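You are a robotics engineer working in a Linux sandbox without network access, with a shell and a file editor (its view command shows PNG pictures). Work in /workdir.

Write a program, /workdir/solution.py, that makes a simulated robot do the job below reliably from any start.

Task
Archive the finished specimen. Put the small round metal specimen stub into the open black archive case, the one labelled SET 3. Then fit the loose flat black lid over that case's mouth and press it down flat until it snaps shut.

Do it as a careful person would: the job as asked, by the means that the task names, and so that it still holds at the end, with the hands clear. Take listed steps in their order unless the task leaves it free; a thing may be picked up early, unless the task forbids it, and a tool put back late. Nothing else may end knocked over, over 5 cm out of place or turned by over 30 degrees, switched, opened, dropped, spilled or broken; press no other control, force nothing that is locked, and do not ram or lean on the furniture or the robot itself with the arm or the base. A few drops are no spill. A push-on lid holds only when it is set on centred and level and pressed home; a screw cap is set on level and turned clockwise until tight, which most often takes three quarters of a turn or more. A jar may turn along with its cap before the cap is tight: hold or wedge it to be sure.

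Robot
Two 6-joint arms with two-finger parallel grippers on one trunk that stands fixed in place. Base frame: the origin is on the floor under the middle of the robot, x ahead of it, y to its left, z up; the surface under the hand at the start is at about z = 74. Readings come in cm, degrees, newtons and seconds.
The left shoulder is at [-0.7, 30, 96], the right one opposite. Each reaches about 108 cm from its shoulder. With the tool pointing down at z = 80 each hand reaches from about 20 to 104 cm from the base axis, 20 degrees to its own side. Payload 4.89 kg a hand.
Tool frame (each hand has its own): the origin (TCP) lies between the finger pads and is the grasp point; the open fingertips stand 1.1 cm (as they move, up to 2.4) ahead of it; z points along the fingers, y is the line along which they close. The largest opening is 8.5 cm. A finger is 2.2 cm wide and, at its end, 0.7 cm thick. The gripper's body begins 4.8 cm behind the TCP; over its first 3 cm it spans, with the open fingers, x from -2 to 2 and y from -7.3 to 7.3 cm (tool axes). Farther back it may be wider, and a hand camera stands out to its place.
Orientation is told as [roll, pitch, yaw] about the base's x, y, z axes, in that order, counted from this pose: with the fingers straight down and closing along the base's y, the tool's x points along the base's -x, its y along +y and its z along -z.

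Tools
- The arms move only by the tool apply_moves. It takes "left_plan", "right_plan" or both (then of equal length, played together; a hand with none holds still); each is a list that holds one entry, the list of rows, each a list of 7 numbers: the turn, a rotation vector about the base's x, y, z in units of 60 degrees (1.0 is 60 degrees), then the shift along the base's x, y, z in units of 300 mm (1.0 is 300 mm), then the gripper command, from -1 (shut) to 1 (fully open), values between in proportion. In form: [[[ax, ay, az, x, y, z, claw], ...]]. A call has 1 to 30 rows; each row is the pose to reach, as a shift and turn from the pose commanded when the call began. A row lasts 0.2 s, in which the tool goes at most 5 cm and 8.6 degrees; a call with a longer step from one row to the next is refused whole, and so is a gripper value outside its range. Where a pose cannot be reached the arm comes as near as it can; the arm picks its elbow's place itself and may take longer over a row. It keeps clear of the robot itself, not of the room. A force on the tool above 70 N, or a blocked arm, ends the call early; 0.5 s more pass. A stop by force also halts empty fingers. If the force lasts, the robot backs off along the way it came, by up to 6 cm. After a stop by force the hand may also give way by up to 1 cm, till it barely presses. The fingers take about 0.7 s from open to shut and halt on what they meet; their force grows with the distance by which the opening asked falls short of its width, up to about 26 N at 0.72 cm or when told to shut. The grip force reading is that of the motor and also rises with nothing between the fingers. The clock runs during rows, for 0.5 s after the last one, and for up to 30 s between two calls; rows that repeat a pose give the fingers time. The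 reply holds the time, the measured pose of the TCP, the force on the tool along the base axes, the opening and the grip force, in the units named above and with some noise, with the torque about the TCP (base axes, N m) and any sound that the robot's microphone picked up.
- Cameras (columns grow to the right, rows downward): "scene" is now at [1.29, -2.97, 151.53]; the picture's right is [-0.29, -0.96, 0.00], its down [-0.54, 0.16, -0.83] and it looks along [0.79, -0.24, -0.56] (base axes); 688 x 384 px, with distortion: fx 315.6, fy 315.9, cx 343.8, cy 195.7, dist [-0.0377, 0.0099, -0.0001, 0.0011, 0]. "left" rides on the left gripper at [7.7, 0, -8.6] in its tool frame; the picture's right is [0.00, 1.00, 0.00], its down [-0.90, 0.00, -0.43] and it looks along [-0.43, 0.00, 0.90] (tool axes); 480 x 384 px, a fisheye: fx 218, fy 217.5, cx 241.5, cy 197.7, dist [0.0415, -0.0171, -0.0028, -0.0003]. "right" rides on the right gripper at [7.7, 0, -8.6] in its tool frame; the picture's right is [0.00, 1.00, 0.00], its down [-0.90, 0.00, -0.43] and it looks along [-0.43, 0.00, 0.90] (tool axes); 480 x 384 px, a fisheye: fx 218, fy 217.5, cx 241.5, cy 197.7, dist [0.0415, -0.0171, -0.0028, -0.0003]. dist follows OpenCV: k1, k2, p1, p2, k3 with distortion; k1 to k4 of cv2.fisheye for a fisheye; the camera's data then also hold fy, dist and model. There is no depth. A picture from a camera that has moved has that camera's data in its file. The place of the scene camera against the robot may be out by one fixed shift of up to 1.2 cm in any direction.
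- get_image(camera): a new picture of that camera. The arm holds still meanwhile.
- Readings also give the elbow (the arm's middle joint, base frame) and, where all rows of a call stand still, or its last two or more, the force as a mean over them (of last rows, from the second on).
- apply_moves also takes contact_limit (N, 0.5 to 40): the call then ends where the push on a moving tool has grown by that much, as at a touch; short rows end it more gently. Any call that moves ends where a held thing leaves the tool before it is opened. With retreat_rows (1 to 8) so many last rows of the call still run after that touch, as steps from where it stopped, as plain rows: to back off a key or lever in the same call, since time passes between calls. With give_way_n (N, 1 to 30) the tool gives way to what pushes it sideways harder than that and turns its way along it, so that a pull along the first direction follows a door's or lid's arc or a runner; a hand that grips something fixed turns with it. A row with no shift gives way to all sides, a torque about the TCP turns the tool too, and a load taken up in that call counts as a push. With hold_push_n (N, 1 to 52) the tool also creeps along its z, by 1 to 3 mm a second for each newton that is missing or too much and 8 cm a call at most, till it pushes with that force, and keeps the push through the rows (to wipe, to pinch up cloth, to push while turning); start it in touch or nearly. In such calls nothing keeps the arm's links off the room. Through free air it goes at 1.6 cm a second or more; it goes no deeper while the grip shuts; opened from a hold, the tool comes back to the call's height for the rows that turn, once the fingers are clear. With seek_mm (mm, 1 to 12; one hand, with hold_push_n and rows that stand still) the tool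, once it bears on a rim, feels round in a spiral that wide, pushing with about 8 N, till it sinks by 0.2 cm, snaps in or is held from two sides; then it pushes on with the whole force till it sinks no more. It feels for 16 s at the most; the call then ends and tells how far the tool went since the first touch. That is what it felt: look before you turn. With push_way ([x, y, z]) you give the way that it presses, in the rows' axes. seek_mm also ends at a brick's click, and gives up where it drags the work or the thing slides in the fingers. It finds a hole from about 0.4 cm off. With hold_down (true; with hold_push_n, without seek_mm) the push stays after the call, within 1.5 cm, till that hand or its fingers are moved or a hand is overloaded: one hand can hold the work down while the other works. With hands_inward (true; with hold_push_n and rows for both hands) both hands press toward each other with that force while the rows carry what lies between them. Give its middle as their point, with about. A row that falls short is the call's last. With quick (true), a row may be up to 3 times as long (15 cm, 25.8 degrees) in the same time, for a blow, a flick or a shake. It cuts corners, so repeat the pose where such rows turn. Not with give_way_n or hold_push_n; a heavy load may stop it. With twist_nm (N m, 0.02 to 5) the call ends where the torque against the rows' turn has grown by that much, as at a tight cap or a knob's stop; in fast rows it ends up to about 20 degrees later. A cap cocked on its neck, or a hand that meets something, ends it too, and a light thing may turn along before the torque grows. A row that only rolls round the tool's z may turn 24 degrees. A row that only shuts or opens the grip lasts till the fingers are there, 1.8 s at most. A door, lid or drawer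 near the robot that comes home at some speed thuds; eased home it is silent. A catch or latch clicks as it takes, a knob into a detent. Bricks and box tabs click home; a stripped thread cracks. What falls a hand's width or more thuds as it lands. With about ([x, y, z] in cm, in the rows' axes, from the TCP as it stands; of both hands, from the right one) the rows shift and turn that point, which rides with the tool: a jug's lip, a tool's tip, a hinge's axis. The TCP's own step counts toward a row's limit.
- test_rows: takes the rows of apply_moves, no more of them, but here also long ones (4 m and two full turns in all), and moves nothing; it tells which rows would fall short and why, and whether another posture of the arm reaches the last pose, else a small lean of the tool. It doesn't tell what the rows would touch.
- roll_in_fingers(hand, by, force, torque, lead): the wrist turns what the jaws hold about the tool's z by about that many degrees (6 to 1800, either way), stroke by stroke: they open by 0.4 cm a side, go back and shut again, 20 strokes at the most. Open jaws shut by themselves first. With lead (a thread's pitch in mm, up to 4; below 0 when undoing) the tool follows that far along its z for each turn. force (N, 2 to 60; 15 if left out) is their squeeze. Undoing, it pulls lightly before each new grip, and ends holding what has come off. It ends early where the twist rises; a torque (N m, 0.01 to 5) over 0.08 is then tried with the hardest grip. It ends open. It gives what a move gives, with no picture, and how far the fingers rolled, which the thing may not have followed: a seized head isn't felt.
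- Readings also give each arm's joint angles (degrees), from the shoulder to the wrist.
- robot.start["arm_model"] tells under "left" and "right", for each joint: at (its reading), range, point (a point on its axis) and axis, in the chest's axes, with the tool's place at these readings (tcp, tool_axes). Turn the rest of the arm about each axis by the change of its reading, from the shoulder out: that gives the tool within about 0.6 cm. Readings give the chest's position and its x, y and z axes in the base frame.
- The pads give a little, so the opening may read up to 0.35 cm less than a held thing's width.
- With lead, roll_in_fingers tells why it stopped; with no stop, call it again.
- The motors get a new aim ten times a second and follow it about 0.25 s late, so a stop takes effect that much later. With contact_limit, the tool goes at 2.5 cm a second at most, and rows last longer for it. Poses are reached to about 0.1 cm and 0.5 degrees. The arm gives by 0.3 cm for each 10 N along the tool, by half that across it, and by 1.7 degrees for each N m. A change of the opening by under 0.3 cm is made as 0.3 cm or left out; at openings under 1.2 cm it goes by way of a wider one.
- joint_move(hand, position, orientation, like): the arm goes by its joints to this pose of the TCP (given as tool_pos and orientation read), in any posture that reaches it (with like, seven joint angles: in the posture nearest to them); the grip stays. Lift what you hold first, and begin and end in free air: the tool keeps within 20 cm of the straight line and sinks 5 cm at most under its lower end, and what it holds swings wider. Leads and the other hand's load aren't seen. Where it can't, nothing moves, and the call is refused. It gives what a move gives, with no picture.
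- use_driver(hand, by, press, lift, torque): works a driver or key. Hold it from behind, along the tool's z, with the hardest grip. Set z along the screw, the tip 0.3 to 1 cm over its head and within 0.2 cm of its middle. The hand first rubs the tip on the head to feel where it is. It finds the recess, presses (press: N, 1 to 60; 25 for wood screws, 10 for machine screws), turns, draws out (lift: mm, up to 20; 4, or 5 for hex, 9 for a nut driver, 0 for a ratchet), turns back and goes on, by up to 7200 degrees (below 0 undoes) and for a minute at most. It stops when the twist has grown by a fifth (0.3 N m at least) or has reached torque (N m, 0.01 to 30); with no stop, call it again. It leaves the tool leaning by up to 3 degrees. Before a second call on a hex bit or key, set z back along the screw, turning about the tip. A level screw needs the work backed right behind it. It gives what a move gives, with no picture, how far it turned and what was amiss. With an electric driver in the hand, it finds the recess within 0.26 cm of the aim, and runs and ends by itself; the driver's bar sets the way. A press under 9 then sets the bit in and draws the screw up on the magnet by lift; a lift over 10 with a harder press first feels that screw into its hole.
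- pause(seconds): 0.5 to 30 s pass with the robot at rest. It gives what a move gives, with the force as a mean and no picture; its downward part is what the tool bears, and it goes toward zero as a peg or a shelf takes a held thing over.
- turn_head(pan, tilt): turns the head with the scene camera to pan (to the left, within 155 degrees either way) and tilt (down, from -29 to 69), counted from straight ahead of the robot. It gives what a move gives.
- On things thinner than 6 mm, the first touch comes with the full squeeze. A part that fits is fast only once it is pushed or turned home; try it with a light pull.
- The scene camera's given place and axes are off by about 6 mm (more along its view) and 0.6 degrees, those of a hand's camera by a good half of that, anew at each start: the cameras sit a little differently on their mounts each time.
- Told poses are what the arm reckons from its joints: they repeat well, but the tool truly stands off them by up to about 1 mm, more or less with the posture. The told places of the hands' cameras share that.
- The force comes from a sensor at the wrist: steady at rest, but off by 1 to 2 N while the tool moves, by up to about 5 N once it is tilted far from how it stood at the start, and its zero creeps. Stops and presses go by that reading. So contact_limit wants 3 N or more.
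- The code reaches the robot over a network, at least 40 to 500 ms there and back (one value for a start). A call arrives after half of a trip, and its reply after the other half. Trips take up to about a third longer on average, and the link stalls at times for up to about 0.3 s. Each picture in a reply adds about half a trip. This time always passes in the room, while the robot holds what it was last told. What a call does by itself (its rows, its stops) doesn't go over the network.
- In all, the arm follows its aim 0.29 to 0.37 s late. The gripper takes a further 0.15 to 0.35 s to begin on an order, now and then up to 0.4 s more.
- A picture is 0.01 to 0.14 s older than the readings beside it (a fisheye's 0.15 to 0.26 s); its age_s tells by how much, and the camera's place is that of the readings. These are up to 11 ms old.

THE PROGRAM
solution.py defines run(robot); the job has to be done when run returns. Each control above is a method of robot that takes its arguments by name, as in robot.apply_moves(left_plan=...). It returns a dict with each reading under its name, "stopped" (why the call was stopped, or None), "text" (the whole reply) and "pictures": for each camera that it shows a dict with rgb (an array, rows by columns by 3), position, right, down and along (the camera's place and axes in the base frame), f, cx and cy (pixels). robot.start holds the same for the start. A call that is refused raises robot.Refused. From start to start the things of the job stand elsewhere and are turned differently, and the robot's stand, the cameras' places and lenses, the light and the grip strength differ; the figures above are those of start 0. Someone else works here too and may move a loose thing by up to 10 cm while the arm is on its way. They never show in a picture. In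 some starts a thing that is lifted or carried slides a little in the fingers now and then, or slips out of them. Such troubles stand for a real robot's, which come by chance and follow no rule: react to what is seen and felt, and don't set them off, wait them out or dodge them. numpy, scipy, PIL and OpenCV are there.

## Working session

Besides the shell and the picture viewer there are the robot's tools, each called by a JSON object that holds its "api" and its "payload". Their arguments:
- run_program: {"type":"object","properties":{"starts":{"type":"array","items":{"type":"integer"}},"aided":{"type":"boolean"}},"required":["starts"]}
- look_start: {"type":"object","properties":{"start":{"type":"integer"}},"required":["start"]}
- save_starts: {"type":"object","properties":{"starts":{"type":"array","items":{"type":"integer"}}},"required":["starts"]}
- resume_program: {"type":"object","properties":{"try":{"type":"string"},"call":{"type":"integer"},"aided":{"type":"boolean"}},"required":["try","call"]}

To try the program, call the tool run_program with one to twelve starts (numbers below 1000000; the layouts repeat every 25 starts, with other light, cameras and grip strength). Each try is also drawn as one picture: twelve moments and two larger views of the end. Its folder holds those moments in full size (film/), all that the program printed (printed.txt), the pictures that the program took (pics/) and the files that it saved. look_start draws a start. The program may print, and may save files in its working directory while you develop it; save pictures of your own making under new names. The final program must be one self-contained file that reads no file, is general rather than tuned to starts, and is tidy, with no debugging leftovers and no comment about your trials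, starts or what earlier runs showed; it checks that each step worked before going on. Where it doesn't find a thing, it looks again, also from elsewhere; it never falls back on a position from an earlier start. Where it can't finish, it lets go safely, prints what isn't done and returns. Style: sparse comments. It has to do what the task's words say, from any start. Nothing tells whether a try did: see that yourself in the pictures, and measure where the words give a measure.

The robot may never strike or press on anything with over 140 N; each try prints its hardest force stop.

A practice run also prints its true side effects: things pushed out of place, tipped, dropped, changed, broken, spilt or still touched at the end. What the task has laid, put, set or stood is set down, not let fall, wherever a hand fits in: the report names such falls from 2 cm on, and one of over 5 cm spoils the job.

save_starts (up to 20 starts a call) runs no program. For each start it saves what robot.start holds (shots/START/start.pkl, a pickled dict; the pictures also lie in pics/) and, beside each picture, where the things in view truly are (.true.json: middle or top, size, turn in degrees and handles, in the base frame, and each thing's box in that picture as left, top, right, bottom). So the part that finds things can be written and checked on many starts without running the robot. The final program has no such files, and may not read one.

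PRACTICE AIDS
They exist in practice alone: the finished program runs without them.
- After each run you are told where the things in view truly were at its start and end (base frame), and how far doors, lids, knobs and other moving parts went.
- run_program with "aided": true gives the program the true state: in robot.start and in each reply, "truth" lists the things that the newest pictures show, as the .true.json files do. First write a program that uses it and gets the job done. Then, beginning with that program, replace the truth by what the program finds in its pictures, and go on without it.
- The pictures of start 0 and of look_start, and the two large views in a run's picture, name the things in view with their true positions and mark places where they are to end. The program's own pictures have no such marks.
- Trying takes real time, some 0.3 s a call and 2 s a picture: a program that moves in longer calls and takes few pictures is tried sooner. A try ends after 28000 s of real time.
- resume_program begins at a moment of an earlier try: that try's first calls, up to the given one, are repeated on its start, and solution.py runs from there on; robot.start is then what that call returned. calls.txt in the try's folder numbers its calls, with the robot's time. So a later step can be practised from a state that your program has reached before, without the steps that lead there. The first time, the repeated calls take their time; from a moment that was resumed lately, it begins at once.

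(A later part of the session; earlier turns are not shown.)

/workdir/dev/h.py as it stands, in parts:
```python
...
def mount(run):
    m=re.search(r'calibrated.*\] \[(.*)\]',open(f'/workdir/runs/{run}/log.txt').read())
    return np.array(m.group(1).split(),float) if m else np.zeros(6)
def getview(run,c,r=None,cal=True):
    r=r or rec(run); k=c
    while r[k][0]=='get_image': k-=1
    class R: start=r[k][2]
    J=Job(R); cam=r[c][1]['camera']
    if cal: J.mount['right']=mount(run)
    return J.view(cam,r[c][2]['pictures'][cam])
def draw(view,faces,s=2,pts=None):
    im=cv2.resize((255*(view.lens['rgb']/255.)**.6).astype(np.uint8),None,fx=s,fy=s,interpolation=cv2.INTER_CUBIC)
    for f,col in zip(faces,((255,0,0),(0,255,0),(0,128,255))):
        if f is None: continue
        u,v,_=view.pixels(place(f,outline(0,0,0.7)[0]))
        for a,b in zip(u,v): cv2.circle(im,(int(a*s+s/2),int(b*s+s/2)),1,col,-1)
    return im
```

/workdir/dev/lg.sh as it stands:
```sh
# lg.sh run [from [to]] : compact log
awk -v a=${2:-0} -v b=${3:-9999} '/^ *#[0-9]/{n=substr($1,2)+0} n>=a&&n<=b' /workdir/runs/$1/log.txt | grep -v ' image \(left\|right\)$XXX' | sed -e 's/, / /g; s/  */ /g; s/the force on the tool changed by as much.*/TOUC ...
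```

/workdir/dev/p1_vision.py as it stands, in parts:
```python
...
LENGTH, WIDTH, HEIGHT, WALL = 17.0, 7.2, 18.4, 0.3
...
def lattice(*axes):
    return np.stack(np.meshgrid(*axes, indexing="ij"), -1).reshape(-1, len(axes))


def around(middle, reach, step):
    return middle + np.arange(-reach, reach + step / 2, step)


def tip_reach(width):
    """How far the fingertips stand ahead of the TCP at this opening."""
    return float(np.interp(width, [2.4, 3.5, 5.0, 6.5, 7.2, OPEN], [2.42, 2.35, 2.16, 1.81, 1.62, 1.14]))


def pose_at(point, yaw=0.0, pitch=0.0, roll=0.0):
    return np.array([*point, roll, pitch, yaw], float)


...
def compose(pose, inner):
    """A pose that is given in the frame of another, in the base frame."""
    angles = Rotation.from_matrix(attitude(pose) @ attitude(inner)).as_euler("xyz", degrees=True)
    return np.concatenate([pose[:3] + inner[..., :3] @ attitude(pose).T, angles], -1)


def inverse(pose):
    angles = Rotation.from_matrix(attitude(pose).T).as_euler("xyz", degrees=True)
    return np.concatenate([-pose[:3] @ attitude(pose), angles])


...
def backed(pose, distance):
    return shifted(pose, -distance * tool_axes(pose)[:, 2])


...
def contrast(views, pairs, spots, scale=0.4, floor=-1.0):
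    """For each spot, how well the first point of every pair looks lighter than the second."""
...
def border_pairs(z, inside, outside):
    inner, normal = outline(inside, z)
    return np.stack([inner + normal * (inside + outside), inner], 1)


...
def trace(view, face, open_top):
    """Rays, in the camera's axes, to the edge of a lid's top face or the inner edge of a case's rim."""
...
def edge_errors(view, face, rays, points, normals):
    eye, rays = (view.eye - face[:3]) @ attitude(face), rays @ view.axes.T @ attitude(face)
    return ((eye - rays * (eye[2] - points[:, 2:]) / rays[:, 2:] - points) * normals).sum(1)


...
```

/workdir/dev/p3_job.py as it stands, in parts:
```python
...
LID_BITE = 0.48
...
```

```bash
cd /workdir/dev; cat spy.py; cat ed.py; cat h.py; cat show.py; cat mkx.sh; python3 sm.py 022; ls ../runs/022_start0
```

```text
import pickle as _pickle, time as _time, traceback as _tb
np.set_printoptions(precision=2, suppress=True, linewidth=200)
_LOG = []
def log(*a):
    _LOG.append(' '.join(str(np.round(x, 2)) if isinstance(x, (float, np.floating, np.ndarray)) else str(x) for x in a))
class _Spy:
    def __init__(s, r): s._r = r; s.start = r.start; s.Refused = r.Refused; s.rec = [('start', {}, r.start)]; s.n = 0
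    def __getattr__(s, name):
        def f(**kw):
            g = getattr(s._r, name)(**kw); s.n += 1
            s.rec.append((name, kw, g))
            if name == 'get_image': _LOG.append(f'   #{s.n} image {kw["camera"]}')
            else:
                h = 'left' if 'left_plan' in kw else 'right'
                _LOG.append(f'   #{s.n} t{g["time_s"]} {name if name != "apply_moves" else ""} {h[0]} {g[h+"_tool_pos"]} {g[h+"_orientation"]} w{g[h+"_width"]} g{g[h+"_gripper_force"]} F{g[h+"_contact_force"]} {[k for k in kw if "plan" not in k] or ""} {(g["stopped"] or "")[:110]} {g.get("heard") or ""}')
            return g
        return f
_run = run
def run(robot):
    s = _Spy(robot)
    try:
        _run(s)
    except Exception:
        _LOG.append(_tb.format_exc()); raise
    finally:
        open('log.txt', 'w').write('\n'.join(_LOG) + '\n'); _pickle.dump(s.rec, open('rec.pkl', 'wb'))
class F:
    def __init__(s,n): s.n=n; s.s=open(n).read()
    def rep(s,a,b):
        assert s.s.count(a)==1,(s.s.count(a),a)
        s.s=s.s.replace(a,b); s.w()
    def cut(s,a,b,new):
        i=s.s.index(a); j=s.s.index(b,i) if b else len(s.s); s.s=s.s[:i]+new+s.s[j:]; s.w()
    def w(s): open(s.n,'w').write(s.s)
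V,M,J=F('p1_vision.py'),F('p2_model.py'),F('p3_job.py')
exec(open('/workdir/dev/p1_vision.py').read()); exec(open('/workdir/dev/p2_model.py').read()); exec(open('/workdir/dev/p3_job.py').read())
from cam import truth, save
import pickle,time,re,glob
def log(*a): print(*a)
np.set_printoptions(precision=2,suppress=True,linewidth=200)
def rec(run): return pickle.load(open(f'/workdir/runs/{run}/rec.pkl','rb'))
def mount(run):
    m=re.search(r'calibrated.*\] \[(.*)\]',open(f'/workdir/runs/{run}/log.txt').read())
    return np.array(m.group(1).split(),float) if m else np.zeros(6)
def getview(run,c,r=None,cal=True):
    r=r or rec(run); k=c
    while r[k][0]=='get_image': k-=1
    class R: start=r[k][2]
    J=Job(R); cam=r[c][1]['camera']
    if cal: J.mount['right']=mount(run)
    return J.view(cam,r[c][2]['pictures'][cam])
def draw(view,faces,s=2,pts=None):
    im=cv2.resize((255*(view.lens['rgb']/255.)**.6).astype(np.uint8),None,fx=s,fy=s,interpolation=cv2.INTER_CUBIC)
    for f,col in zip(faces,((255,0,0),(0,255,0),(0,128,255))):
        if f is None: continue
        u,v,_=view.pixels(place(f,outline(0,0,0.7)[0]))
        for a,b in zip(u,v): cv2.circle(im,(int(a*s+s/2),int(b*s+s/2)),1,col,-1)
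    return im
import sys,pickle,cv2,numpy as np
# show.py run:call[:cam] ...
ims=[]
for a in sys.argv[1:]:
    a=a.split(':'); r=pickle.load(open(f'/workdir/runs/{a[0]}/rec.pkl','rb'))
    for c in a[1].split(','):
        P=r[int(c)][2]['pictures']; p=P[a[2]] if len(a)>2 else list(P.values())[0]
        im=(255*(p['rgb']/255.)**.6).astype(np.uint8)[...,::-1]; im=cv2.resize(im,(600,480),interpolation=cv2.INTER_CUBIC)
        cv2.putText(im,f'{a[0]}:{c}',(2,14),0,.5,(0,255,255)); ims.append(im)
n=3 if len(ims)>4 or len(ims)==3 else 2
while len(ims)%n: ims.append(0*ims[0])
cv2.imwrite('/workdir/pics/o.png',np.vstack([np.hstack(ims[i:i+n]) for i in range(0,len(ims),n)]))
cd /workdir/dev; (cat p1_vision.py p2_model.py p3_job.py; echo; cat $1; cat spy.py) > ../solution.py; python3 -m py_compile ../solution.py
022_start0 !the left hand missed the stub; seat [ 0.01 -0.04 0.1 -0.21 -0.08 -0.3 ]; !the lid did not snap; !the case was not seen beside the lid; !the case was not seen beside the lid; !the case was not seen beside the lid; !the case was not seen beside the lid; !the case was not seen beside the lid; !the case was not seen beside the lid; !the case was not seen beside the lid
022_start2 SLIP#47 r 17.5s 68cm stub [23.72 6.98 87.11]; SLIP#60 r 2.9s 10cm lid [ 9.47 22.04 87.47]; seat [-0.01 0. -0.06 0.18 0.16 0.06]; snap 33.8
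022_start5 !the lid's place in the hand was not seen; !the lid's place in the hand was not seen; !the lid's place in the hand was not seen; !the lid's place in the hand was not seen; !the lid's place in the hand was not seen; !the lid's place in the hand was not seen; !the lid's place in the hand was not seen; !the lid's place in the hand was not seen
022_start6 seat [ 0.02 0.02 0.58 0.06 0.09 -0.31]; snap 19.5
022_start7 seat [-0.02 0.02 -0.02 -0.23 -0.18 0.08]; snap 31.7
022_start8 seat [ 0.02 0. -0.03 -0.1 -0.07 -0.05]; snap 22.8
022_start9 seat [-0.01 0.03 -0.09 -0.14 -0.11 -0.06]; snap 21.8
022_start10 SLIP#72 r 9.1s 48cm lid [22.89 6.98 96.31]; !the lid is not where it was seen; !the lid is not where it was seen; !the right arm was stopped on its way; !the lid is not where it was seen; !the right arm was stopped on its way; !the lid is not where it was seen; !the lid is not where it was seen
022_start12 !the left hand missed the stub; !the stub is not where it was seen; !the lid's place in the hand was not seen; !the lid's place in the hand was not seen; !the lid's place in the hand was not seen; !the lid's place in the hand was not seen; !the lid's place in the hand was not seen; seat [ 0.01 -0.01 -0.09 -0.18 -0.18 -0.17]; snap 34.9
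022_start13 SLIP#42 r 9.9s 42cm stub [ 9.68 10.21 97.93]; !the right arm did not get where it was sent; SLIP#58 r 8.8s 26cm stub [13.78 13.78 97.91]; !the stub is not where it was seen; !the stub is not where it was seen; !the stub is not where it was seen; seat [ 0.02 -0.02 -0.08 -0.21 0.14 0.01]; snap 22.4
calls.txt
film
film.png
log.txt
pics
printed.txt
rec.pkl
solution.py
```

```bash
cd /workdir/dev; bash lg.sh 022_start0 45 100
```

```text
 #45 t96.3 r [49.03 14.84 80.41] [0.2 -10.1 -0.1] w5.24 g0.1 F[0.2 0.4 0.6] 
 #46 t99.1 r [49.73 14.83 76.91] [0.2 -10.2 -0.1] w5.24 g0.0 F[0.1 0.2 0.7] CL 
 #47 t100.9 r [49.7 14.81 76.91] [0.1 -9.9 -0.1] w2.44 g25.8 F[0.1 0.1 1.3] 
 #48 t102.4 r [49.75 14.88 78.86] [0.1 -9.9 -0.1] w2.44 g25.6 F[0.3 -0.2 0.0] 
insertion [ 74.87 -16.79 90.48 12. 8. -89.98]
 #49 t107.3 r [53.05 -5.3 99.57] [-0.3 -9.8 0.0] w2.44 g26.3 F[-0.2 0.2 0.1] 
 #50 t113.5 r [72.92 -18.03 99.63] [12.4 7.7 -89.7] w2.44 g26.1 F[0.6 -0.3 -0.3] 
 #51 image right
case check [ 74.95 -17.43 92.4 0. -0. 0.11]
 #52 t117.2 r [74.2 -17.28 93.82] [12.0 8.1 -90.1] w2.44 g25.6 F[-0.1 0.5 -0.1] CL 
 #53 image right
case check [ 74.93 -17.42 92.4 -0. 0. 0.05]
 #54 t120.0 r [74.83 -16.79 90.42] [12.0 8.1 -90.1] w2.44 g25.8 F[0.3 -0.1 -0.5] CL 
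 #55 t121.8 r [74.83 -16.79 90.44] [12.0 8.1 -90.1] w3.6 g0.1 F[0.5 -0.2 -0.2] thud
 #56 t123.6 r [72.96 -18.11 99.58] [12.0 8.1 -90.1] w3.6 g0.1 F[0.1 -0.2 -0.5] 
 #57 t125.6 r [72.92 -18.1 99.58] [12.0 8.1 -89.8] w8.52 g0.1 F[0.1 0.3 -0.2] 
 #58 t131.4 r [77.94 -17.35 105.34] [-0.1 -0.1 -0.2] w8.52 g0.0 F[-0.3 -0.8 -0.4] 
 #59 image right
into [ 74.96 -17.38 92.4 0. -0. -0.03]
 #60 t133.3 r [71.16 -17.24 105.36] [-0.1 -0.2 -0.2] w8.52 g0.1 F[0.0 -0.3 -0.3] 
 #61 t136.5 r [55.45 -5.32 85.17] [-0.1 -0.1 0.3] w8.52 g0.0 F[-0.1 -0.3 0.4] 
 #62 image right
lid [54.04 -5.02 77.92 -0. -0. 0.01]
 #63 t138.6 r [53.74 -5.03 80.46] [0.2 -9.9 0.3] w8.52 g0.2 F[0.2 -0.1 0.0] 
 #64 t140.4 r [53.75 -4.99 79.32] [-0.3 -9.7 -0.1] w8.52 g0.1 F[0.1 0.0 0.3] CL 
 #65 t142.9 r [53.74 -4.99 79.34] [-0.2 -9.7 -0.1] w7.2 g25.5 F[0.2 0.1 0.3] 
 #66 t144.3 r [53.79 -5.05 82.39] [0.1 -10.3 -0.2] w7.2 g25.5 F[0.2 0.8 0.0] 
 #67 t147.2 r [53.09 -5.24 98.29] [-0.2 -9.9 -0.1] w7.2 g26.2 F[0.2 0.2 -0.5] 
 #68 t150.8 r [76.65 -4.37 98.33] [0.1 -10.3 0.3] w7.2 g26.1 F[-0.7 0.1 0.2] 
 #69 image right
side [ 74.98 -17.37 92.4 -0. -0. -0.17]
 #70 t153.7 r [71.19 -17.13 98.38] [-0.2 -9.9 -0.1] w7.2 g26.2 F[-0.1 0.2 -0.2] 
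 #71 t154.9 r [70.74 -17.41 96.84] [0.4 -10.0 -0.2] w7.2 g25.5 F[0.0 0.3 0.4] 
 #72 image right
in hand [ 0.04 -0.09 -1.28 0.04 9.72 0.27]
 #73 t156.8 r [74.66 -17.23 96.17] [-0.2 -9.8 -0.1] w7.2 g25.8 F[-0.7 -0.3 -0.3] 
 #74 t158.0 r [74.73 -17.34 95.12] [0.0 -9.4 -0.1] w7.2 g26.2 F[-0.3 0.1 0.4] 
 #75 t161.1 r [74.72 -17.33 94.36] [-0.2 -9.8 -0.6] w7.2 g25.5 F[-0.4 0.5 1.3] CL row 12  TOUCH
 #76 t162.8 pause r [74.72 -17.33 94.36] [-0.2 -9.8 -0.6] w7.2 g26.0 F[-0.5 0.4 1.1] ['seconds'] 
seat [ 0.01 -0.04 0.1 -0.21 -0.08 -0.3 ]
 #77 t164.8 r [74.73 -17.3 94.32] [-0.2 -10.3 -0.6] w7.2 g25.5 F[-0.7 -0.4 20.7] ['hold_push_n' 'push_way'] 
 #78 t166.8 r [74.81 -17.31 93.97] [1.3 -10.5 -0.6] w7.2 g25.7 F[-2.4 -1.8 34.4] ['hold_push_n' 'push_way'] 
 #79 t168.8 r [74.8 -17.29 93.86] [2.9 -10.7 -0.7] w7.2 g25.4 F[-5.4 -5.1 49.3] ['hold_push_n' 'push_way'] 
 #80 t170.7 r [74.69 -17.29 94.05] [0.5 -10.1 -0.6] w7.2 g25.6 F[1.9 0.5 3.0] ['hold_push_n' 'push_way'] 
MISHAP the lid did not snap
 #81 t172.1 r [74.72 -17.34 96.62] [-0.6 -9.4 -0.3] w7.2 g25.6 F[-0.1 0.0 -3.1] 
 #82 t173.3 r [74.77 -17.34 98.27] [-0.6 -9.4 -0.3] w7.2 g25.5 F[0.0 0.2 -4.0] 
 #83 t175.9 r [76.63 -4.23 98.28] [0.2 -9.6 0.0] w7.2 g25.7 F[-0.7 0.5 0.1] 
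 #84 image right
side None
 #85 t178.2 r [76.69 -2.34 102.26] [0.2 -9.6 -0.5] w7.2 g25.4 F[0.1 0.4 0.5] 
 #86 image right
side None
 #87 t180.5 r [72.72 -5.29 98.27] [-0.4 -10.0 -0.4] w7.2 g25.8 F[0.1 0.9 0.4] 
 #88 image right
side None
 #89 t183.5 r [76.71 0.67 107.22] [0.2 -9.7 0.0] w7.2 g26.0 F[-0.1 -0.2 -0.1] 
 #90 image right
side None
 #91 t186.2 r [66.75 -1.24 104.32] [-0.2 -9.8 -0.5] w7.2 g26.2 F[0.7 0.0 0.1] 
 #92 image right
side [ 69.58 -15.84 92.4 -0. 0. -88.89]
MISHAP the case was not seen beside the lid
 #93 t191.8 r [71.13 -11.17 104.29] [0.2 -9.5 -88.9] w7.2 g26.0 F[-0.2 0.2 0.0] 
 #94 t194.4 r [82.73 -17.35 98.22] [0.0 -9.8 -89.3] w7.2 g25.6 F[-1.0 0.0 -0.2] 
 #95 image right
side None
 #96 t198.8 r [56.65 -17.84 98.29] [0.0 -9.9 -89.3] w7.2 g25.9 F[-0.2 0.5 0.5] 
 #97 image right
side None
 #98 t203.7 r [84.71 -17.24 102.23] [0.1 -9.4 -89.3] w7.2 g25.6 F[-0.7 0.8 0.2] 
 #99 image right
side None
 #100 t206.2 r [77.19 -17.11 102.27] [0.1 -9.4 -89.3] w7.2 g26.2 F[-0.1 0.4 0.3] 
```

View /workdir/runs/022_start0/film.png

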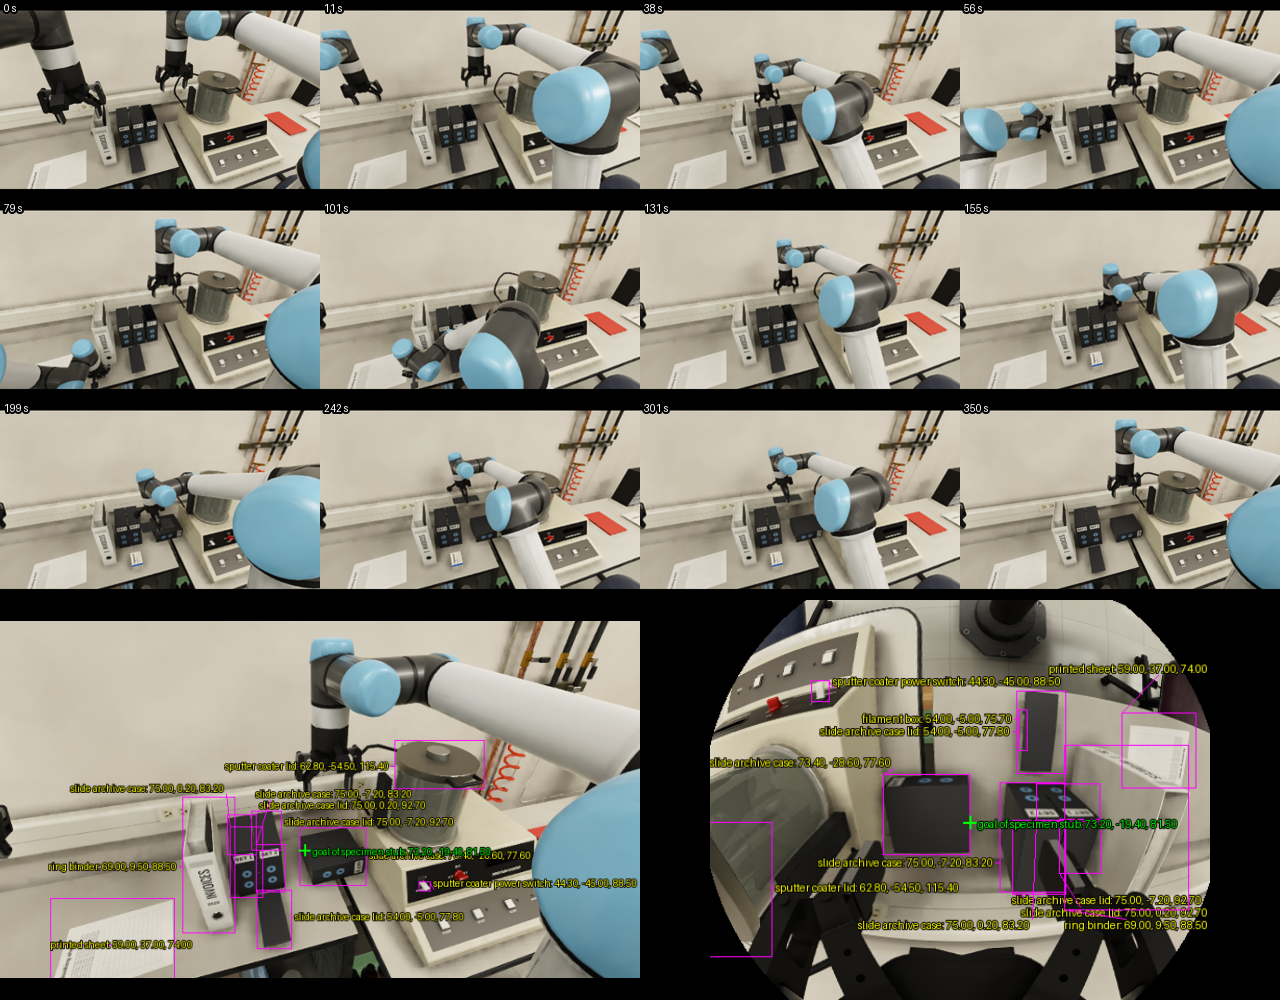

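```bash
cd /workdir/dev; bash lg.sh 022_start5 55 90 | head -70; echo ------; bash lg.sh 022_start12 60 200 | grep -B3 'in hand' | head -60
```

```text
 #55 t121.4 r [82.24 -23.05 105.42] [11.6 -8.0 -95.9] w8.52 g0.0 F[0.0 0.4 -0.5] 
 #56 t127.2 r [85.36 -24.41 105.38] [0.4 0.1 -6.2] w8.52 g0.0 F[-0.1 -0.4 -0.2] 
 #57 image right
into [ 82.4 -24.15 92.4 -0. -0. -5.99]
 #58 t129.6 r [76.27 -17.02 105.37] [-0.2 -0.2 0.0] w8.52 g0.1 F[-0.1 -0.1 -0.6] 
 #59 t132.8 r [60.87 -5.97 85.15] [-0.1 -0.2 0.0] w8.52 g0.1 F[0.1 -0.3 0.1] 
 #60 image right
lid [59.04 -5.07 77.95 -0. -0. 0.08]
 #61 t135.0 r [56.86 -5.08 80.39] [0.2 -6.5 0.4] w8.52 g0.1 F[0.6 0.1 -0.1] 
 #62 t136.8 r [56.82 -5.08 79.29] [-0.1 -7.3 0.1] w8.52 g0.1 F[0.5 -0.2 -0.1] CL 
 #63 t139.2 r [56.81 -5.09 79.32] [-0.1 -7.3 0.1] w7.2 g34.6 F[0.0 -0.2 -0.3] 
 #64 t140.6 r [56.86 -5.1 82.34] [-0.2 -6.8 0.1] w7.2 g34.3 F[0.3 -0.1 -0.9] 
 #65 t144.0 r [58.23 -5.11 102.27] [0.1 -6.9 -6.1] w7.2 g34.9 F[0.3 0.0 -0.8] 
 #66 t147.8 r [83.71 -9.17 102.22] [0.2 -7.2 -6.2] w7.2 g34.5 F[-0.3 -0.2 -0.7] 
 #67 image right
side [ 82.43 -24.17 92.4 0. 0. -6.22]
 #68 t150.5 r [76.28 -17.16 102.27] [0.2 -7.2 -6.2] w7.2 g35.0 F[-0.2 0.2 -0.7] 
 #69 t152.5 r [76.16 -23.48 96.71] [-0.2 -7.3 -5.6] w7.2 g34.3 F[0.0 0.3 -0.1] 
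 #70 image right
in hand None
 #71 t154.4 r [76.28 -23.45 99.26] [0.1 -6.6 -6.1] w7.2 g35.1 F[-0.2 0.3 -0.9] 
 #72 image right
in hand None
 #73 t156.2 r [73.27 -23.2 99.31] [-0.2 -7.2 -6.1] w7.2 g34.8 F[0.2 0.0 -0.7] 
 #74 image right
in hand None
 #75 t158.2 r [68.32 -22.68 99.22] [0.1 -6.8 -6.1] w7.2 g34.5 F[-0.1 -0.1 -0.6] 
 #76 image right
in hand None
MISHAP the lid's place in the hand was not seen
 #77 t161.4 r [76.17 -11.0 102.29] [0.1 -7.2 -5.7] w7.2 g35.1 F[-0.3 -0.1 -0.4] 
 #78 t163.4 r [83.71 -9.24 102.24] [0.0 -7.0 -6.2] w7.2 g34.7 F[-0.6 0.0 -0.6] 
 #79 image right
side [ 82.4 -24.12 92.4 0. -0. -6.18]
 #80 t166.0 r [76.28 -17.13 102.28] [0.1 -7.0 -6.2] w7.2 g34.5 F[0.2 0.1 -0.6] 
 #81 t168.0 r [76.27 -23.51 96.77] [0.0 -7.0 -5.7] w7.2 g34.7 F[0.1 0.0 -0.6] 
 #82 image right
in hand None
 #83 t169.9 r [76.22 -23.51 99.23] [0.0 -7.0 -5.7] w7.2 g34.1 F[-0.1 -0.2 -1.0] 
 #84 image right
in hand None
 #85 t171.7 r [73.26 -23.21 99.26] [0.0 -6.9 -6.2] w7.2 g34.7 F[0.2 0.1 -0.6] 
 #86 image right
in hand None
 #87 t173.7 r [68.25 -22.68 99.24] [0.0 -7.0 -6.2] w7.2 g34.2 F[0.1 -0.1 -0.4] 
 #88 image right
in hand None
MISHAP the lid's place in the hand was not seen
 #89 t176.7 r [76.23 -10.97 102.26] [-0.1 -6.9 -5.7] w7.2 g34.8 F[0.1 -0.3 -0.7] 
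 #90 t178.8 r [83.74 -9.24 102.27] [-0.1 -7.1 -6.2] w7.2 g34.4 F[-0.5 0.0 -0.9] 
------
 #77 t161.5 r [64.07 -26.87 98.1] [-0.1 0.0 -5.0] w7.2 g38.4 F[0.1 0.3 -0.3] 
 #78 t163.3 r [59.27 -31.34 96.64] [-0.1 -0.1 -5.0] w7.2 g38.4 F[0.5 -0.2 -0.3] 
 #79 image right
in hand None
 #80 t165.0 r [59.29 -31.37 99.11] [0.5 0.3 -5.0] w7.2 g38.5 F[0.2 -0.4 -0.5] 
 #81 image right
in hand None
 #82 t166.8 r [56.26 -31.03 99.2] [-0.1 -0.1 -5.0] w7.2 g38.2 F[0.7 -0.4 -0.4] 
 #83 image right
in hand None
 #84 t168.8 r [51.23 -30.66 99.13] [-0.1 -0.1 -5.0] w7.2 g38.7 F[0.6 0.1 -0.4] 
 #85 image right
in hand None
--
 #88 t174.6 r [64.04 -26.94 98.16] [-0.1 -0.1 -5.0] w7.2 g38.4 F[0.2 0.2 0.0] 
 #89 t176.4 r [59.26 -31.29 96.58] [0.0 0.4 -5.0] w7.2 g38.2 F[0.2 0.1 -0.1] 
 #90 image right
in hand None
 #91 t178.1 r [59.27 -31.27 99.19] [-0.1 -0.2 -5.0] w7.2 g38.7 F[0.2 -0.2 -0.3] 
 #92 image right
in hand None
 #93 t179.8 r [56.29 -31.1 99.12] [0.1 0.3 -5.0] w7.2 g38.1 F[0.6 -0.3 -0.4] 
 #94 image right
in hand None
 #95 t181.7 r [51.33 -30.64 99.09] [0.0 -0.2 -5.0] w7.2 g38.4 F[0.6 -0.5 -0.1] 
 #96 image right
in hand None
--
 #99 t187.6 r [64.09 -26.93 98.18] [-0.1 -0.1 -5.0] w7.2 g38.6 F[0.5 0.2 -0.4] 
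 #100 t189.4 r [59.25 -31.35 96.61] [0.1 0.4 -5.0] w7.2 g38.7 F[0.7 0.2 -0.1] 
 #101 image right
in hand None
 #102 t191.1 r [59.27 -31.24 99.18] [0.0 -0.1 -5.0] w7.2 g38.6 F[0.5 -0.2 -0.4] 
 #103 image right
in hand None
 #104 t192.8 r [56.28 -31.09 99.15] [0.0 -0.2 -5.0] w7.2 g38.3 F[0.6 -0.1 0.3] 
 #105 image right
in hand None
 #106 t194.6 r [51.33 -30.62 99.11] [-0.4 0.3 -5.0] w7.2 g38.9 F[0.4 -0.3 0.0] 
 #107 image right
in hand None
--
 #110 t200.4 r [64.03 -26.96 98.15] [-0.1 -0.1 -5.0] w7.2 g38.4 F[0.5 0.5 -0.1] 
 #111 t202.2 r [59.27 -31.31 96.69] [-0.1 -0.2 -5.0] w7.2 g38.9 F[0.5 0.3 -0.2] 
 #112 image right
in hand None
 #113 t203.9 r [59.26 -31.29 99.15] [0.1 0.4 -5.0] w7.2 g38.8 F[-0.2 -0.5 -0.7] 
 #114 image right
in hand None
 #115 t205.7 r [56.3 -31.11 99.1] [0.0 -0.1 -5.0] w7.2 g39.0 F[0.2 -0.3 -0.5] 
 #116 image right
in hand None
 #117 t207.6 r [51.3 -30.61 99.09] [0.0 -0.1 -5.0] w7.2 g38.9 F[0.5 -0.3 -0.3] 
 #118 image right
in hand None
--
 #121 t213.4 r [64.0 -26.9 98.18] [0.0 -0.1 -5.0] w7.2 g38.8 F[0.3 0.2 -0.4] 
 #122 t215.2 r [59.28 -31.34 96.67] [0.1 0.4 -5.0] w7.2 g38.6 F[0.5 -0.1 -0.3] 
 #123 image right
in hand None
```

```bash
cd /workdir/dev; python3 show.py 022_start5:70,72,76 022_start12:79,81,85
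```

```text
(no output)
```

View /workdir/pics/o.png

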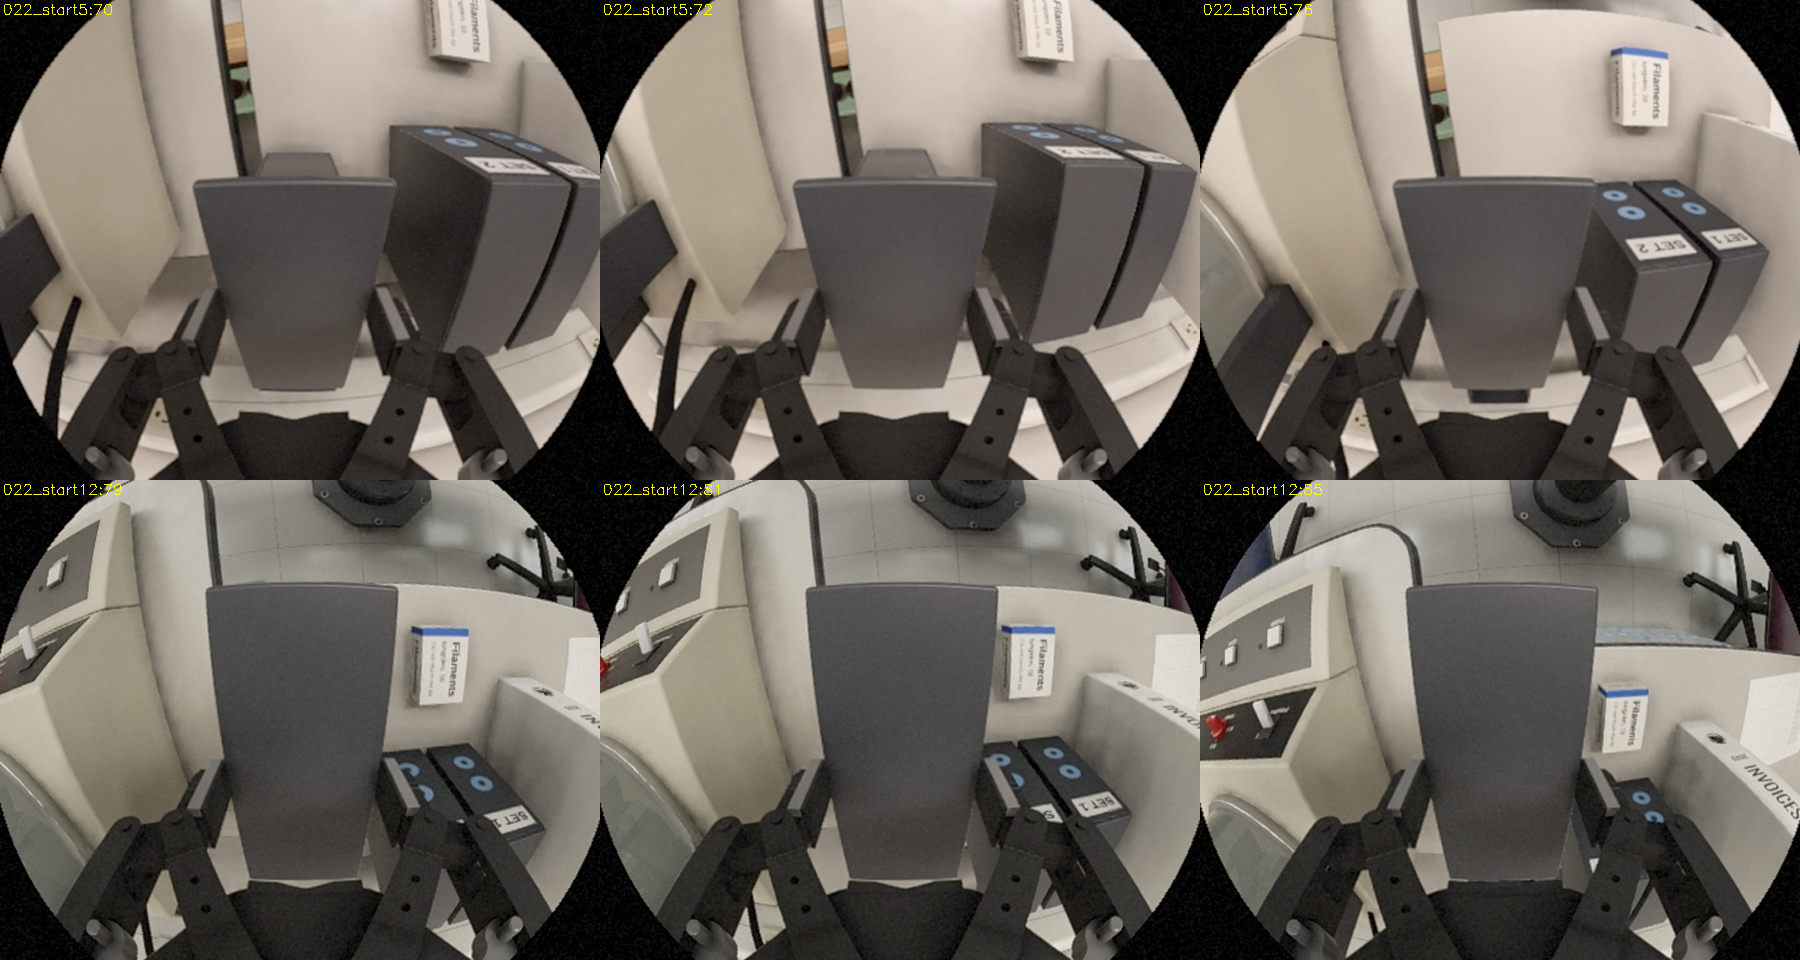

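```bash
cd /workdir/dev; cat > t14.py <<'EOF'
from h import *
ims=[]
for run,c,pitch,x in (('022_start5',70,-7,-2),('022_start5',72,-7,-2),('022_start12',79,0,0),('022_start12',85,0,0)):
    v=getview(run,c)
    grip=backed(pose_at((x, 0, -LID_BITE + 1.1 * np.sin(np.radians(-pitch))), 0, pitch), tip_reach(WIDTH)); guess=inverse(grip)
    slides = lattice(around(0, 8, 0.25), [0], around(0, 0.3, 0.3), [0], around(0, 18, 2), [0])
    faces = compose(compose(v.tool, guess), slides)
    scores = contrast([v], border_pairs(0, 0.25, 0.25), faces) - 0.002 * np.abs(slides).sum(1)
    print(run,c,'mount',mount(run),'slide',slides[scores.argmax()],scores.max())
    f=faces[scores.argmax()]
    for ff in (compose(v.tool,guess),f):
        rays,pts,nrm,n=trace(v,ff,False); e=edge_errors(v,ff,rays,pts,nrm)
        print(np.column_stack([pts,e]).T)
    ims.append(draw(v,[compose(v.tool,guess),f]))
cv2.imwrite('/workdir/pics/o.png',np.vstack([np.hstack(ims[:2]),np.hstack(ims[2:])])[...,::-1])
EOF
python3 t14.py
```

```text
022_start5 70 mount [ 0.13 -0.23 -0.49 -0.14  0.68  0.24] slide [ 0.5  0.  -0.3  0.   2.   0. ] 0.17272303047180176
[[-7.5  -6.25 -5.   -8.5  -8.5  -8.5  -8.5  -8.5  -8.5 ]
 [-3.6  -3.6  -3.6  -2.6  -1.56 -0.52  0.52  1.56  2.6 ]
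 [ 0.    0.    0.   -0.6  -0.6  -0.6  -0.6  -0.6  -0.6 ]
 [ 0.17  0.12  0.05 -0.25 -0.59 -0.59 -0.58 -0.58 -0.24]]
[[-7.5  -6.25 -8.5  -8.5  -8.5  -8.5  -8.5  -8.5 ]
 [-3.6  -3.6  -2.6  -1.56 -0.52  0.52  1.56  2.6 ]
 [ 0.    0.   -0.6  -0.6  -0.6  -0.6  -0.6  -0.6 ]
 [ 0.16  0.12  0.23 -0.12 -0.11 -0.11 -0.1   0.24]]
022_start5 72 mount [ 0.13 -0.23 -0.49 -0.14  0.68  0.24] slide [0.5 0.  0.3 0.  0.  0. ] 0.15521953728199006
[[-7.5  -6.25 -5.   -8.5  -8.5  -8.5  -8.5  -8.5  -8.5 ]
 [-3.6  -3.6  -3.6  -2.6  -1.56 -0.52  0.52  1.56  2.6 ]
 [ 0.    0.    0.   -0.6  -0.6  -0.6  -0.6  -0.6  -0.6 ]
 [ 0.17  0.12  0.06 -0.28 -0.61 -0.61 -0.6  -0.6  -0.6 ]]
[[-7.5  -6.25 -8.5  -8.5  -8.5  -8.5  -8.5  -8.5 ]
 [-3.6  -3.6  -2.6  -1.56 -0.52  0.52  1.56  2.6 ]
 [ 0.    0.   -0.6  -0.6  -0.6  -0.6  -0.6  -0.6 ]
 [ 0.02 -0.03  0.32 -0.02 -0.01 -0.01 -0.   -0.01]]
022_start12 79 mount [-0.11  0.2  -0.26 -0.18  0.37  0.2 ] slide [-7.25  0.    0.    0.    2.    0.  ] 0.44358930015563963
[[-7.5  -6.25 -5.   -3.75 -7.5  -6.25 -5.   -3.75 -8.5  -8.5  -8.5  -8.5  -8.5  -8.5 ]
 [-3.6  -3.6  -3.6  -3.6   3.6   3.6   3.6   3.6  -2.6  -1.56 -0.52  0.52  1.56  2.6 ]
 [ 0.    0.    0.    0.    0.    0.    0.    0.    0.    0.    0.    0.    0.    0.  ]
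 [-0.09 -0.09 -0.11 -0.11 -0.03 -0.04 -0.03 -0.04 -0.02 -0.   -0.02 -0.02 -0.   -0.02]]
[[-3.75 -2.5  -1.25  0.    1.25  2.5   3.75 -1.25  0.    1.25  2.5   3.75]
 [-3.6  -3.6  -3.6  -3.6  -3.6  -3.6  -3.6   3.6   3.6   3.6   3.6   3.6 ]
 [ 0.    0.    0.    0.    0.    0.    0.    0.    0.    0.    0.    0.  ]
 [-0.19 -0.28 -0.36 -0.09 -0.08 -0.08 -0.07 -0.05 -0.04 -0.02 -0.    0.01]]
022_start12 85 mount [-0.11  0.2  -0.26 -0.18  0.37  0.2 ] slide [-2.5  0.  -0.3  0.   2.   0. ] 0.4155810610294342
[[-7.5  -6.25 -5.   -3.75 -7.5  -6.25 -5.   -3.75 -8.5  -8.5  -8.5  -8.5  -8.5  -8.5 ]
 [-3.6  -3.6  -3.6  -3.6   3.6   3.6   3.6   3.6  -2.6  -1.56 -0.52  0.52  1.56  2.6 ]
 [ 0.    0.    0.    0.    0.    0.    0.    0.    0.    0.    0.    0.    0.    0.  ]
 [-0.06 -0.07 -0.08 -0.08 -0.07 -0.08 -0.08 -0.08 -0.07 -0.06 -0.06 -0.06 -0.03 -0.26]]
[[-7.5  -6.25 -5.   -3.75 -2.5  -1.25  0.   -5.   -3.75 -2.5  -1.25  0.  ]
 [-3.6  -3.6  -3.6  -3.6  -3.6  -3.6  -3.6   3.6   3.6   3.6   3.6   3.6 ]
 [ 0.    0.    0.    0.    0.    0.    0.    0.    0.    0.    0.    0.  ]
 [-0.19 -0.3  -0.02 -0.01 -0.    0.01  0.01 -0.03 -0.01 -0.    0.01  0.02]]
```

View /workdir/pics/o.png

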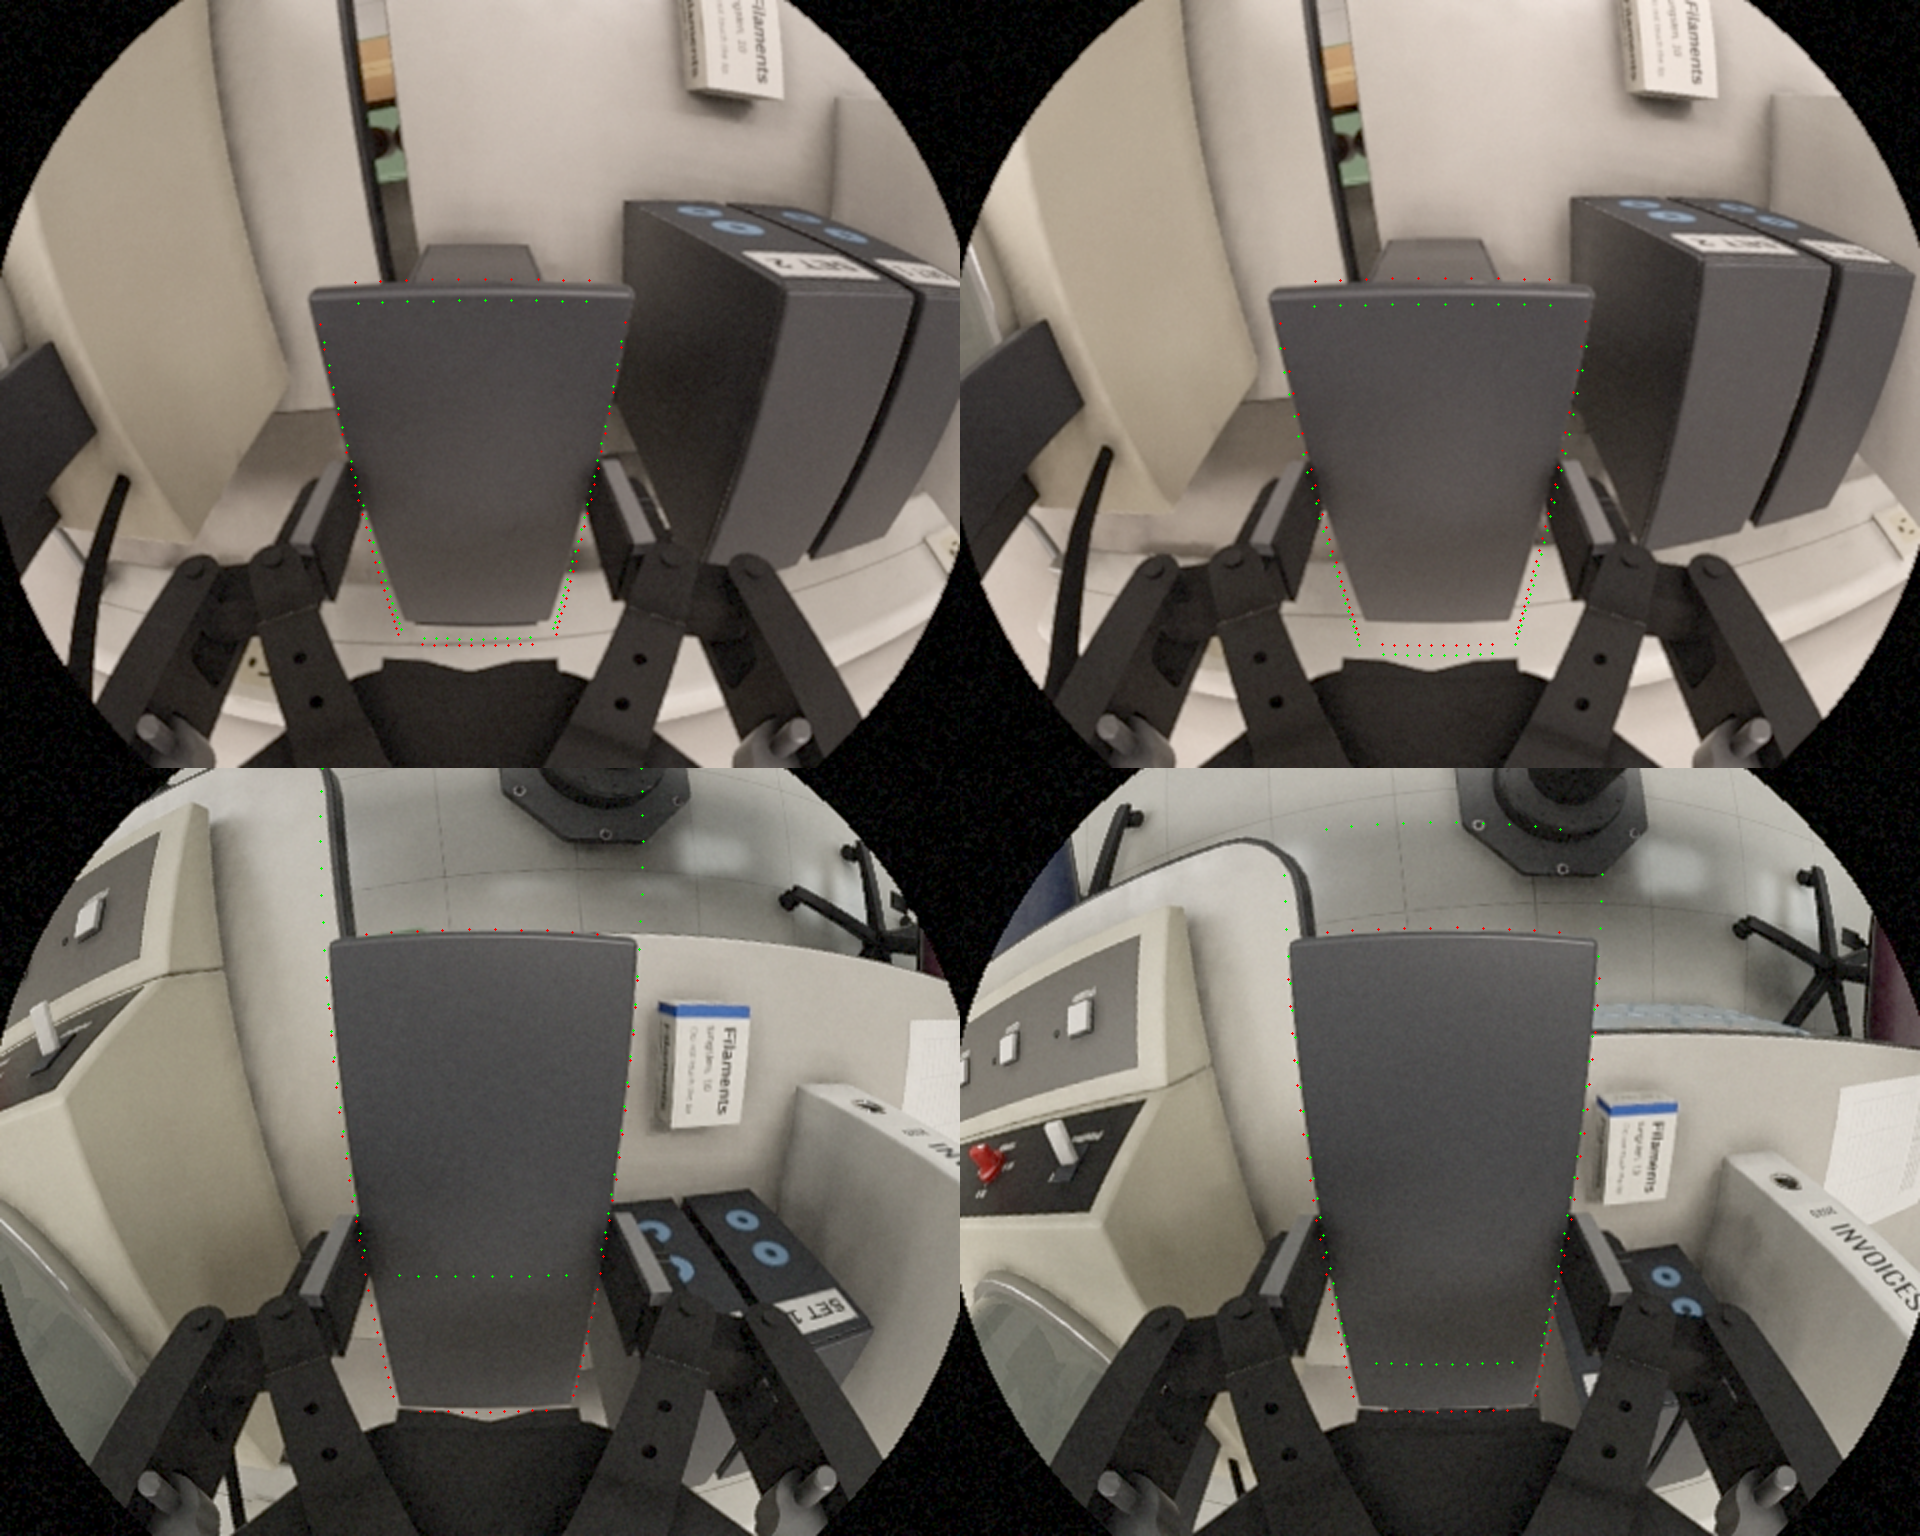

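```bash
cd /workdir/runs; ls | tr '\n' ' '; echo; grep -H 'in hand \[' */log.txt | sed 's/\/log.txt:in hand//' ; grep -H '^seat' */log.txt | sed 's/\/log.txt:seat//'
```

```text
002_start1 004_start4 005_start4 006_start4 007_start4 008_start4 009_start4 012_start4 013_start0 014_start0 014_start11 014_start3 015_start11 016_start11 017_start13 018_start0 018_start1 018_start11 018_start5 019_start0 019_start1 019_start2 019_start3 019_start4 019_start5 020_start12 020_start9 021_start0 021_start11 021_start22 021_start7 022_start0 022_start10 022_start12 022_start13 022_start2 022_start5 022_start6 022_start7 022_start8 022_start9 
014_start11 [ 0.04  0.01 -1.38  0.02  0.22  0.18]
014_start11/log.txt:side [ 79.98 -17.49  92.4   -0.     0.     0.04] in hand [-0.38 -0.06 -0.86 -0.09 -1.63  0.  ]
014_start11 [ 0.04 -0.25 -0.54 -0.02 -0.38  0.23]
014_start3 [-0.53 -0.03 -1.34  0.15 -0.16  0.33]
014_start3/log.txt:side [ 59.1  -26.89  92.4    0.    -0.    32.57] in hand [-0.52  0.06 -1.51 -0.03 -0.56 -0.17]
014_start3 [-0.51  0.01 -1.45  0.04  0.13  0.15]
018_start11 [ 0.05  0.   -1.34 -0.   10.    0.  ] [ 0.06 -0.19 -1.54 -0.   10.4   0.15]
018_start11 [ 0.08 -0.18 -1.56  0.01 10.38  0.19]
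018_start5 [ 2.03  0.   -1.52 -0.    7.    0.  ] [ 2.07 -0.02 -1.7   0.02  6.65  0.34]
019_start1 [ 0.    0.   -1.14  0.    0.    0.  ] [-0.01 -0.06 -1.3  -0.01 -0.03 -0.03]
019_start1 [-0.01 -0.06 -1.34 -0.02  0.28 -0.26]
019_start3 [ 0.    0.   -1.14  0.    0.    0.  ] [ 0.02  0.05 -1.36  0.03  0.32 -0.12]
019_start3 [ 0.02 -0.02 -1.41  0.02  0.38 -0.19]
019_start4 [ 0.    0.   -1.14  0.    0.    0.  ] None
019_start4 [ 0.    0.   -1.14  0.    0.    0.  ] None
019_start4 [ 0.   -0.01 -1.37  0.    0.28 -0.14]
022_start0 [ 0.04 -0.09 -1.28  0.04  9.72  0.27]
022_start12 [ 0.04  0.02 -1.4   0.03  0.32  0.24]
022_start13 [ 0.   -0.03 -1.46 -0.01  0.64 -0.01]
022_start2 [-0.02 -0.03 -1.39 -0.02  0.66  0.03]
022_start6 [ 0.12  0.01 -1.1   0.13  7.29  0.61]
022_start7 [ 0.01 -0.06 -1.37 -0.03 -0.38 -0.1 ]
022_start8 [ 0.01 -0.04 -1.35  0.   -0.17  0.13]
022_start9 [ 0.03 -0.07 -1.4  -0.04  0.79 -0.04]
014_start11 [ 0.06 -0.01  0.34  0.   -0.4   0.06]
014_start3 [ 0.02 -0.02 -0.23 -0.2   0.2   0.15]
018_start11 [-0.03  0.09 -0.06 -0.12 -0.02 -0.25]
019_start1 [ 0.04  0.04 -0.09 -0.02  0.28 -0.14]
019_start3 [ 0.02  0.04 -0.1   0.22 -0.02 -0.05]
019_start4 [-0.01 -0.04 -0.06  0.    0.08  0.12]
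022_start0 [ 0.01 -0.04  0.1  -0.21 -0.08 -0.3 ]
022_start12 [ 0.01 -0.01 -0.09 -0.18 -0.18 -0.17]
022_start13 [ 0.02 -0.02 -0.08 -0.21  0.14  0.01]
022_start2 [-0.01  0.   -0.06  0.18  0.16  0.06]
022_start6 [ 0.02  0.02  0.58  0.06  0.09 -0.31]
022_start7 [-0.02  0.02 -0.02 -0.23 -0.18  0.08]
022_start8 [ 0.02  0.   -0.03 -0.1  -0.07 -0.05]
022_start9 [-0.01  0.03 -0.09 -0.14 -0.11 -0.06]
```

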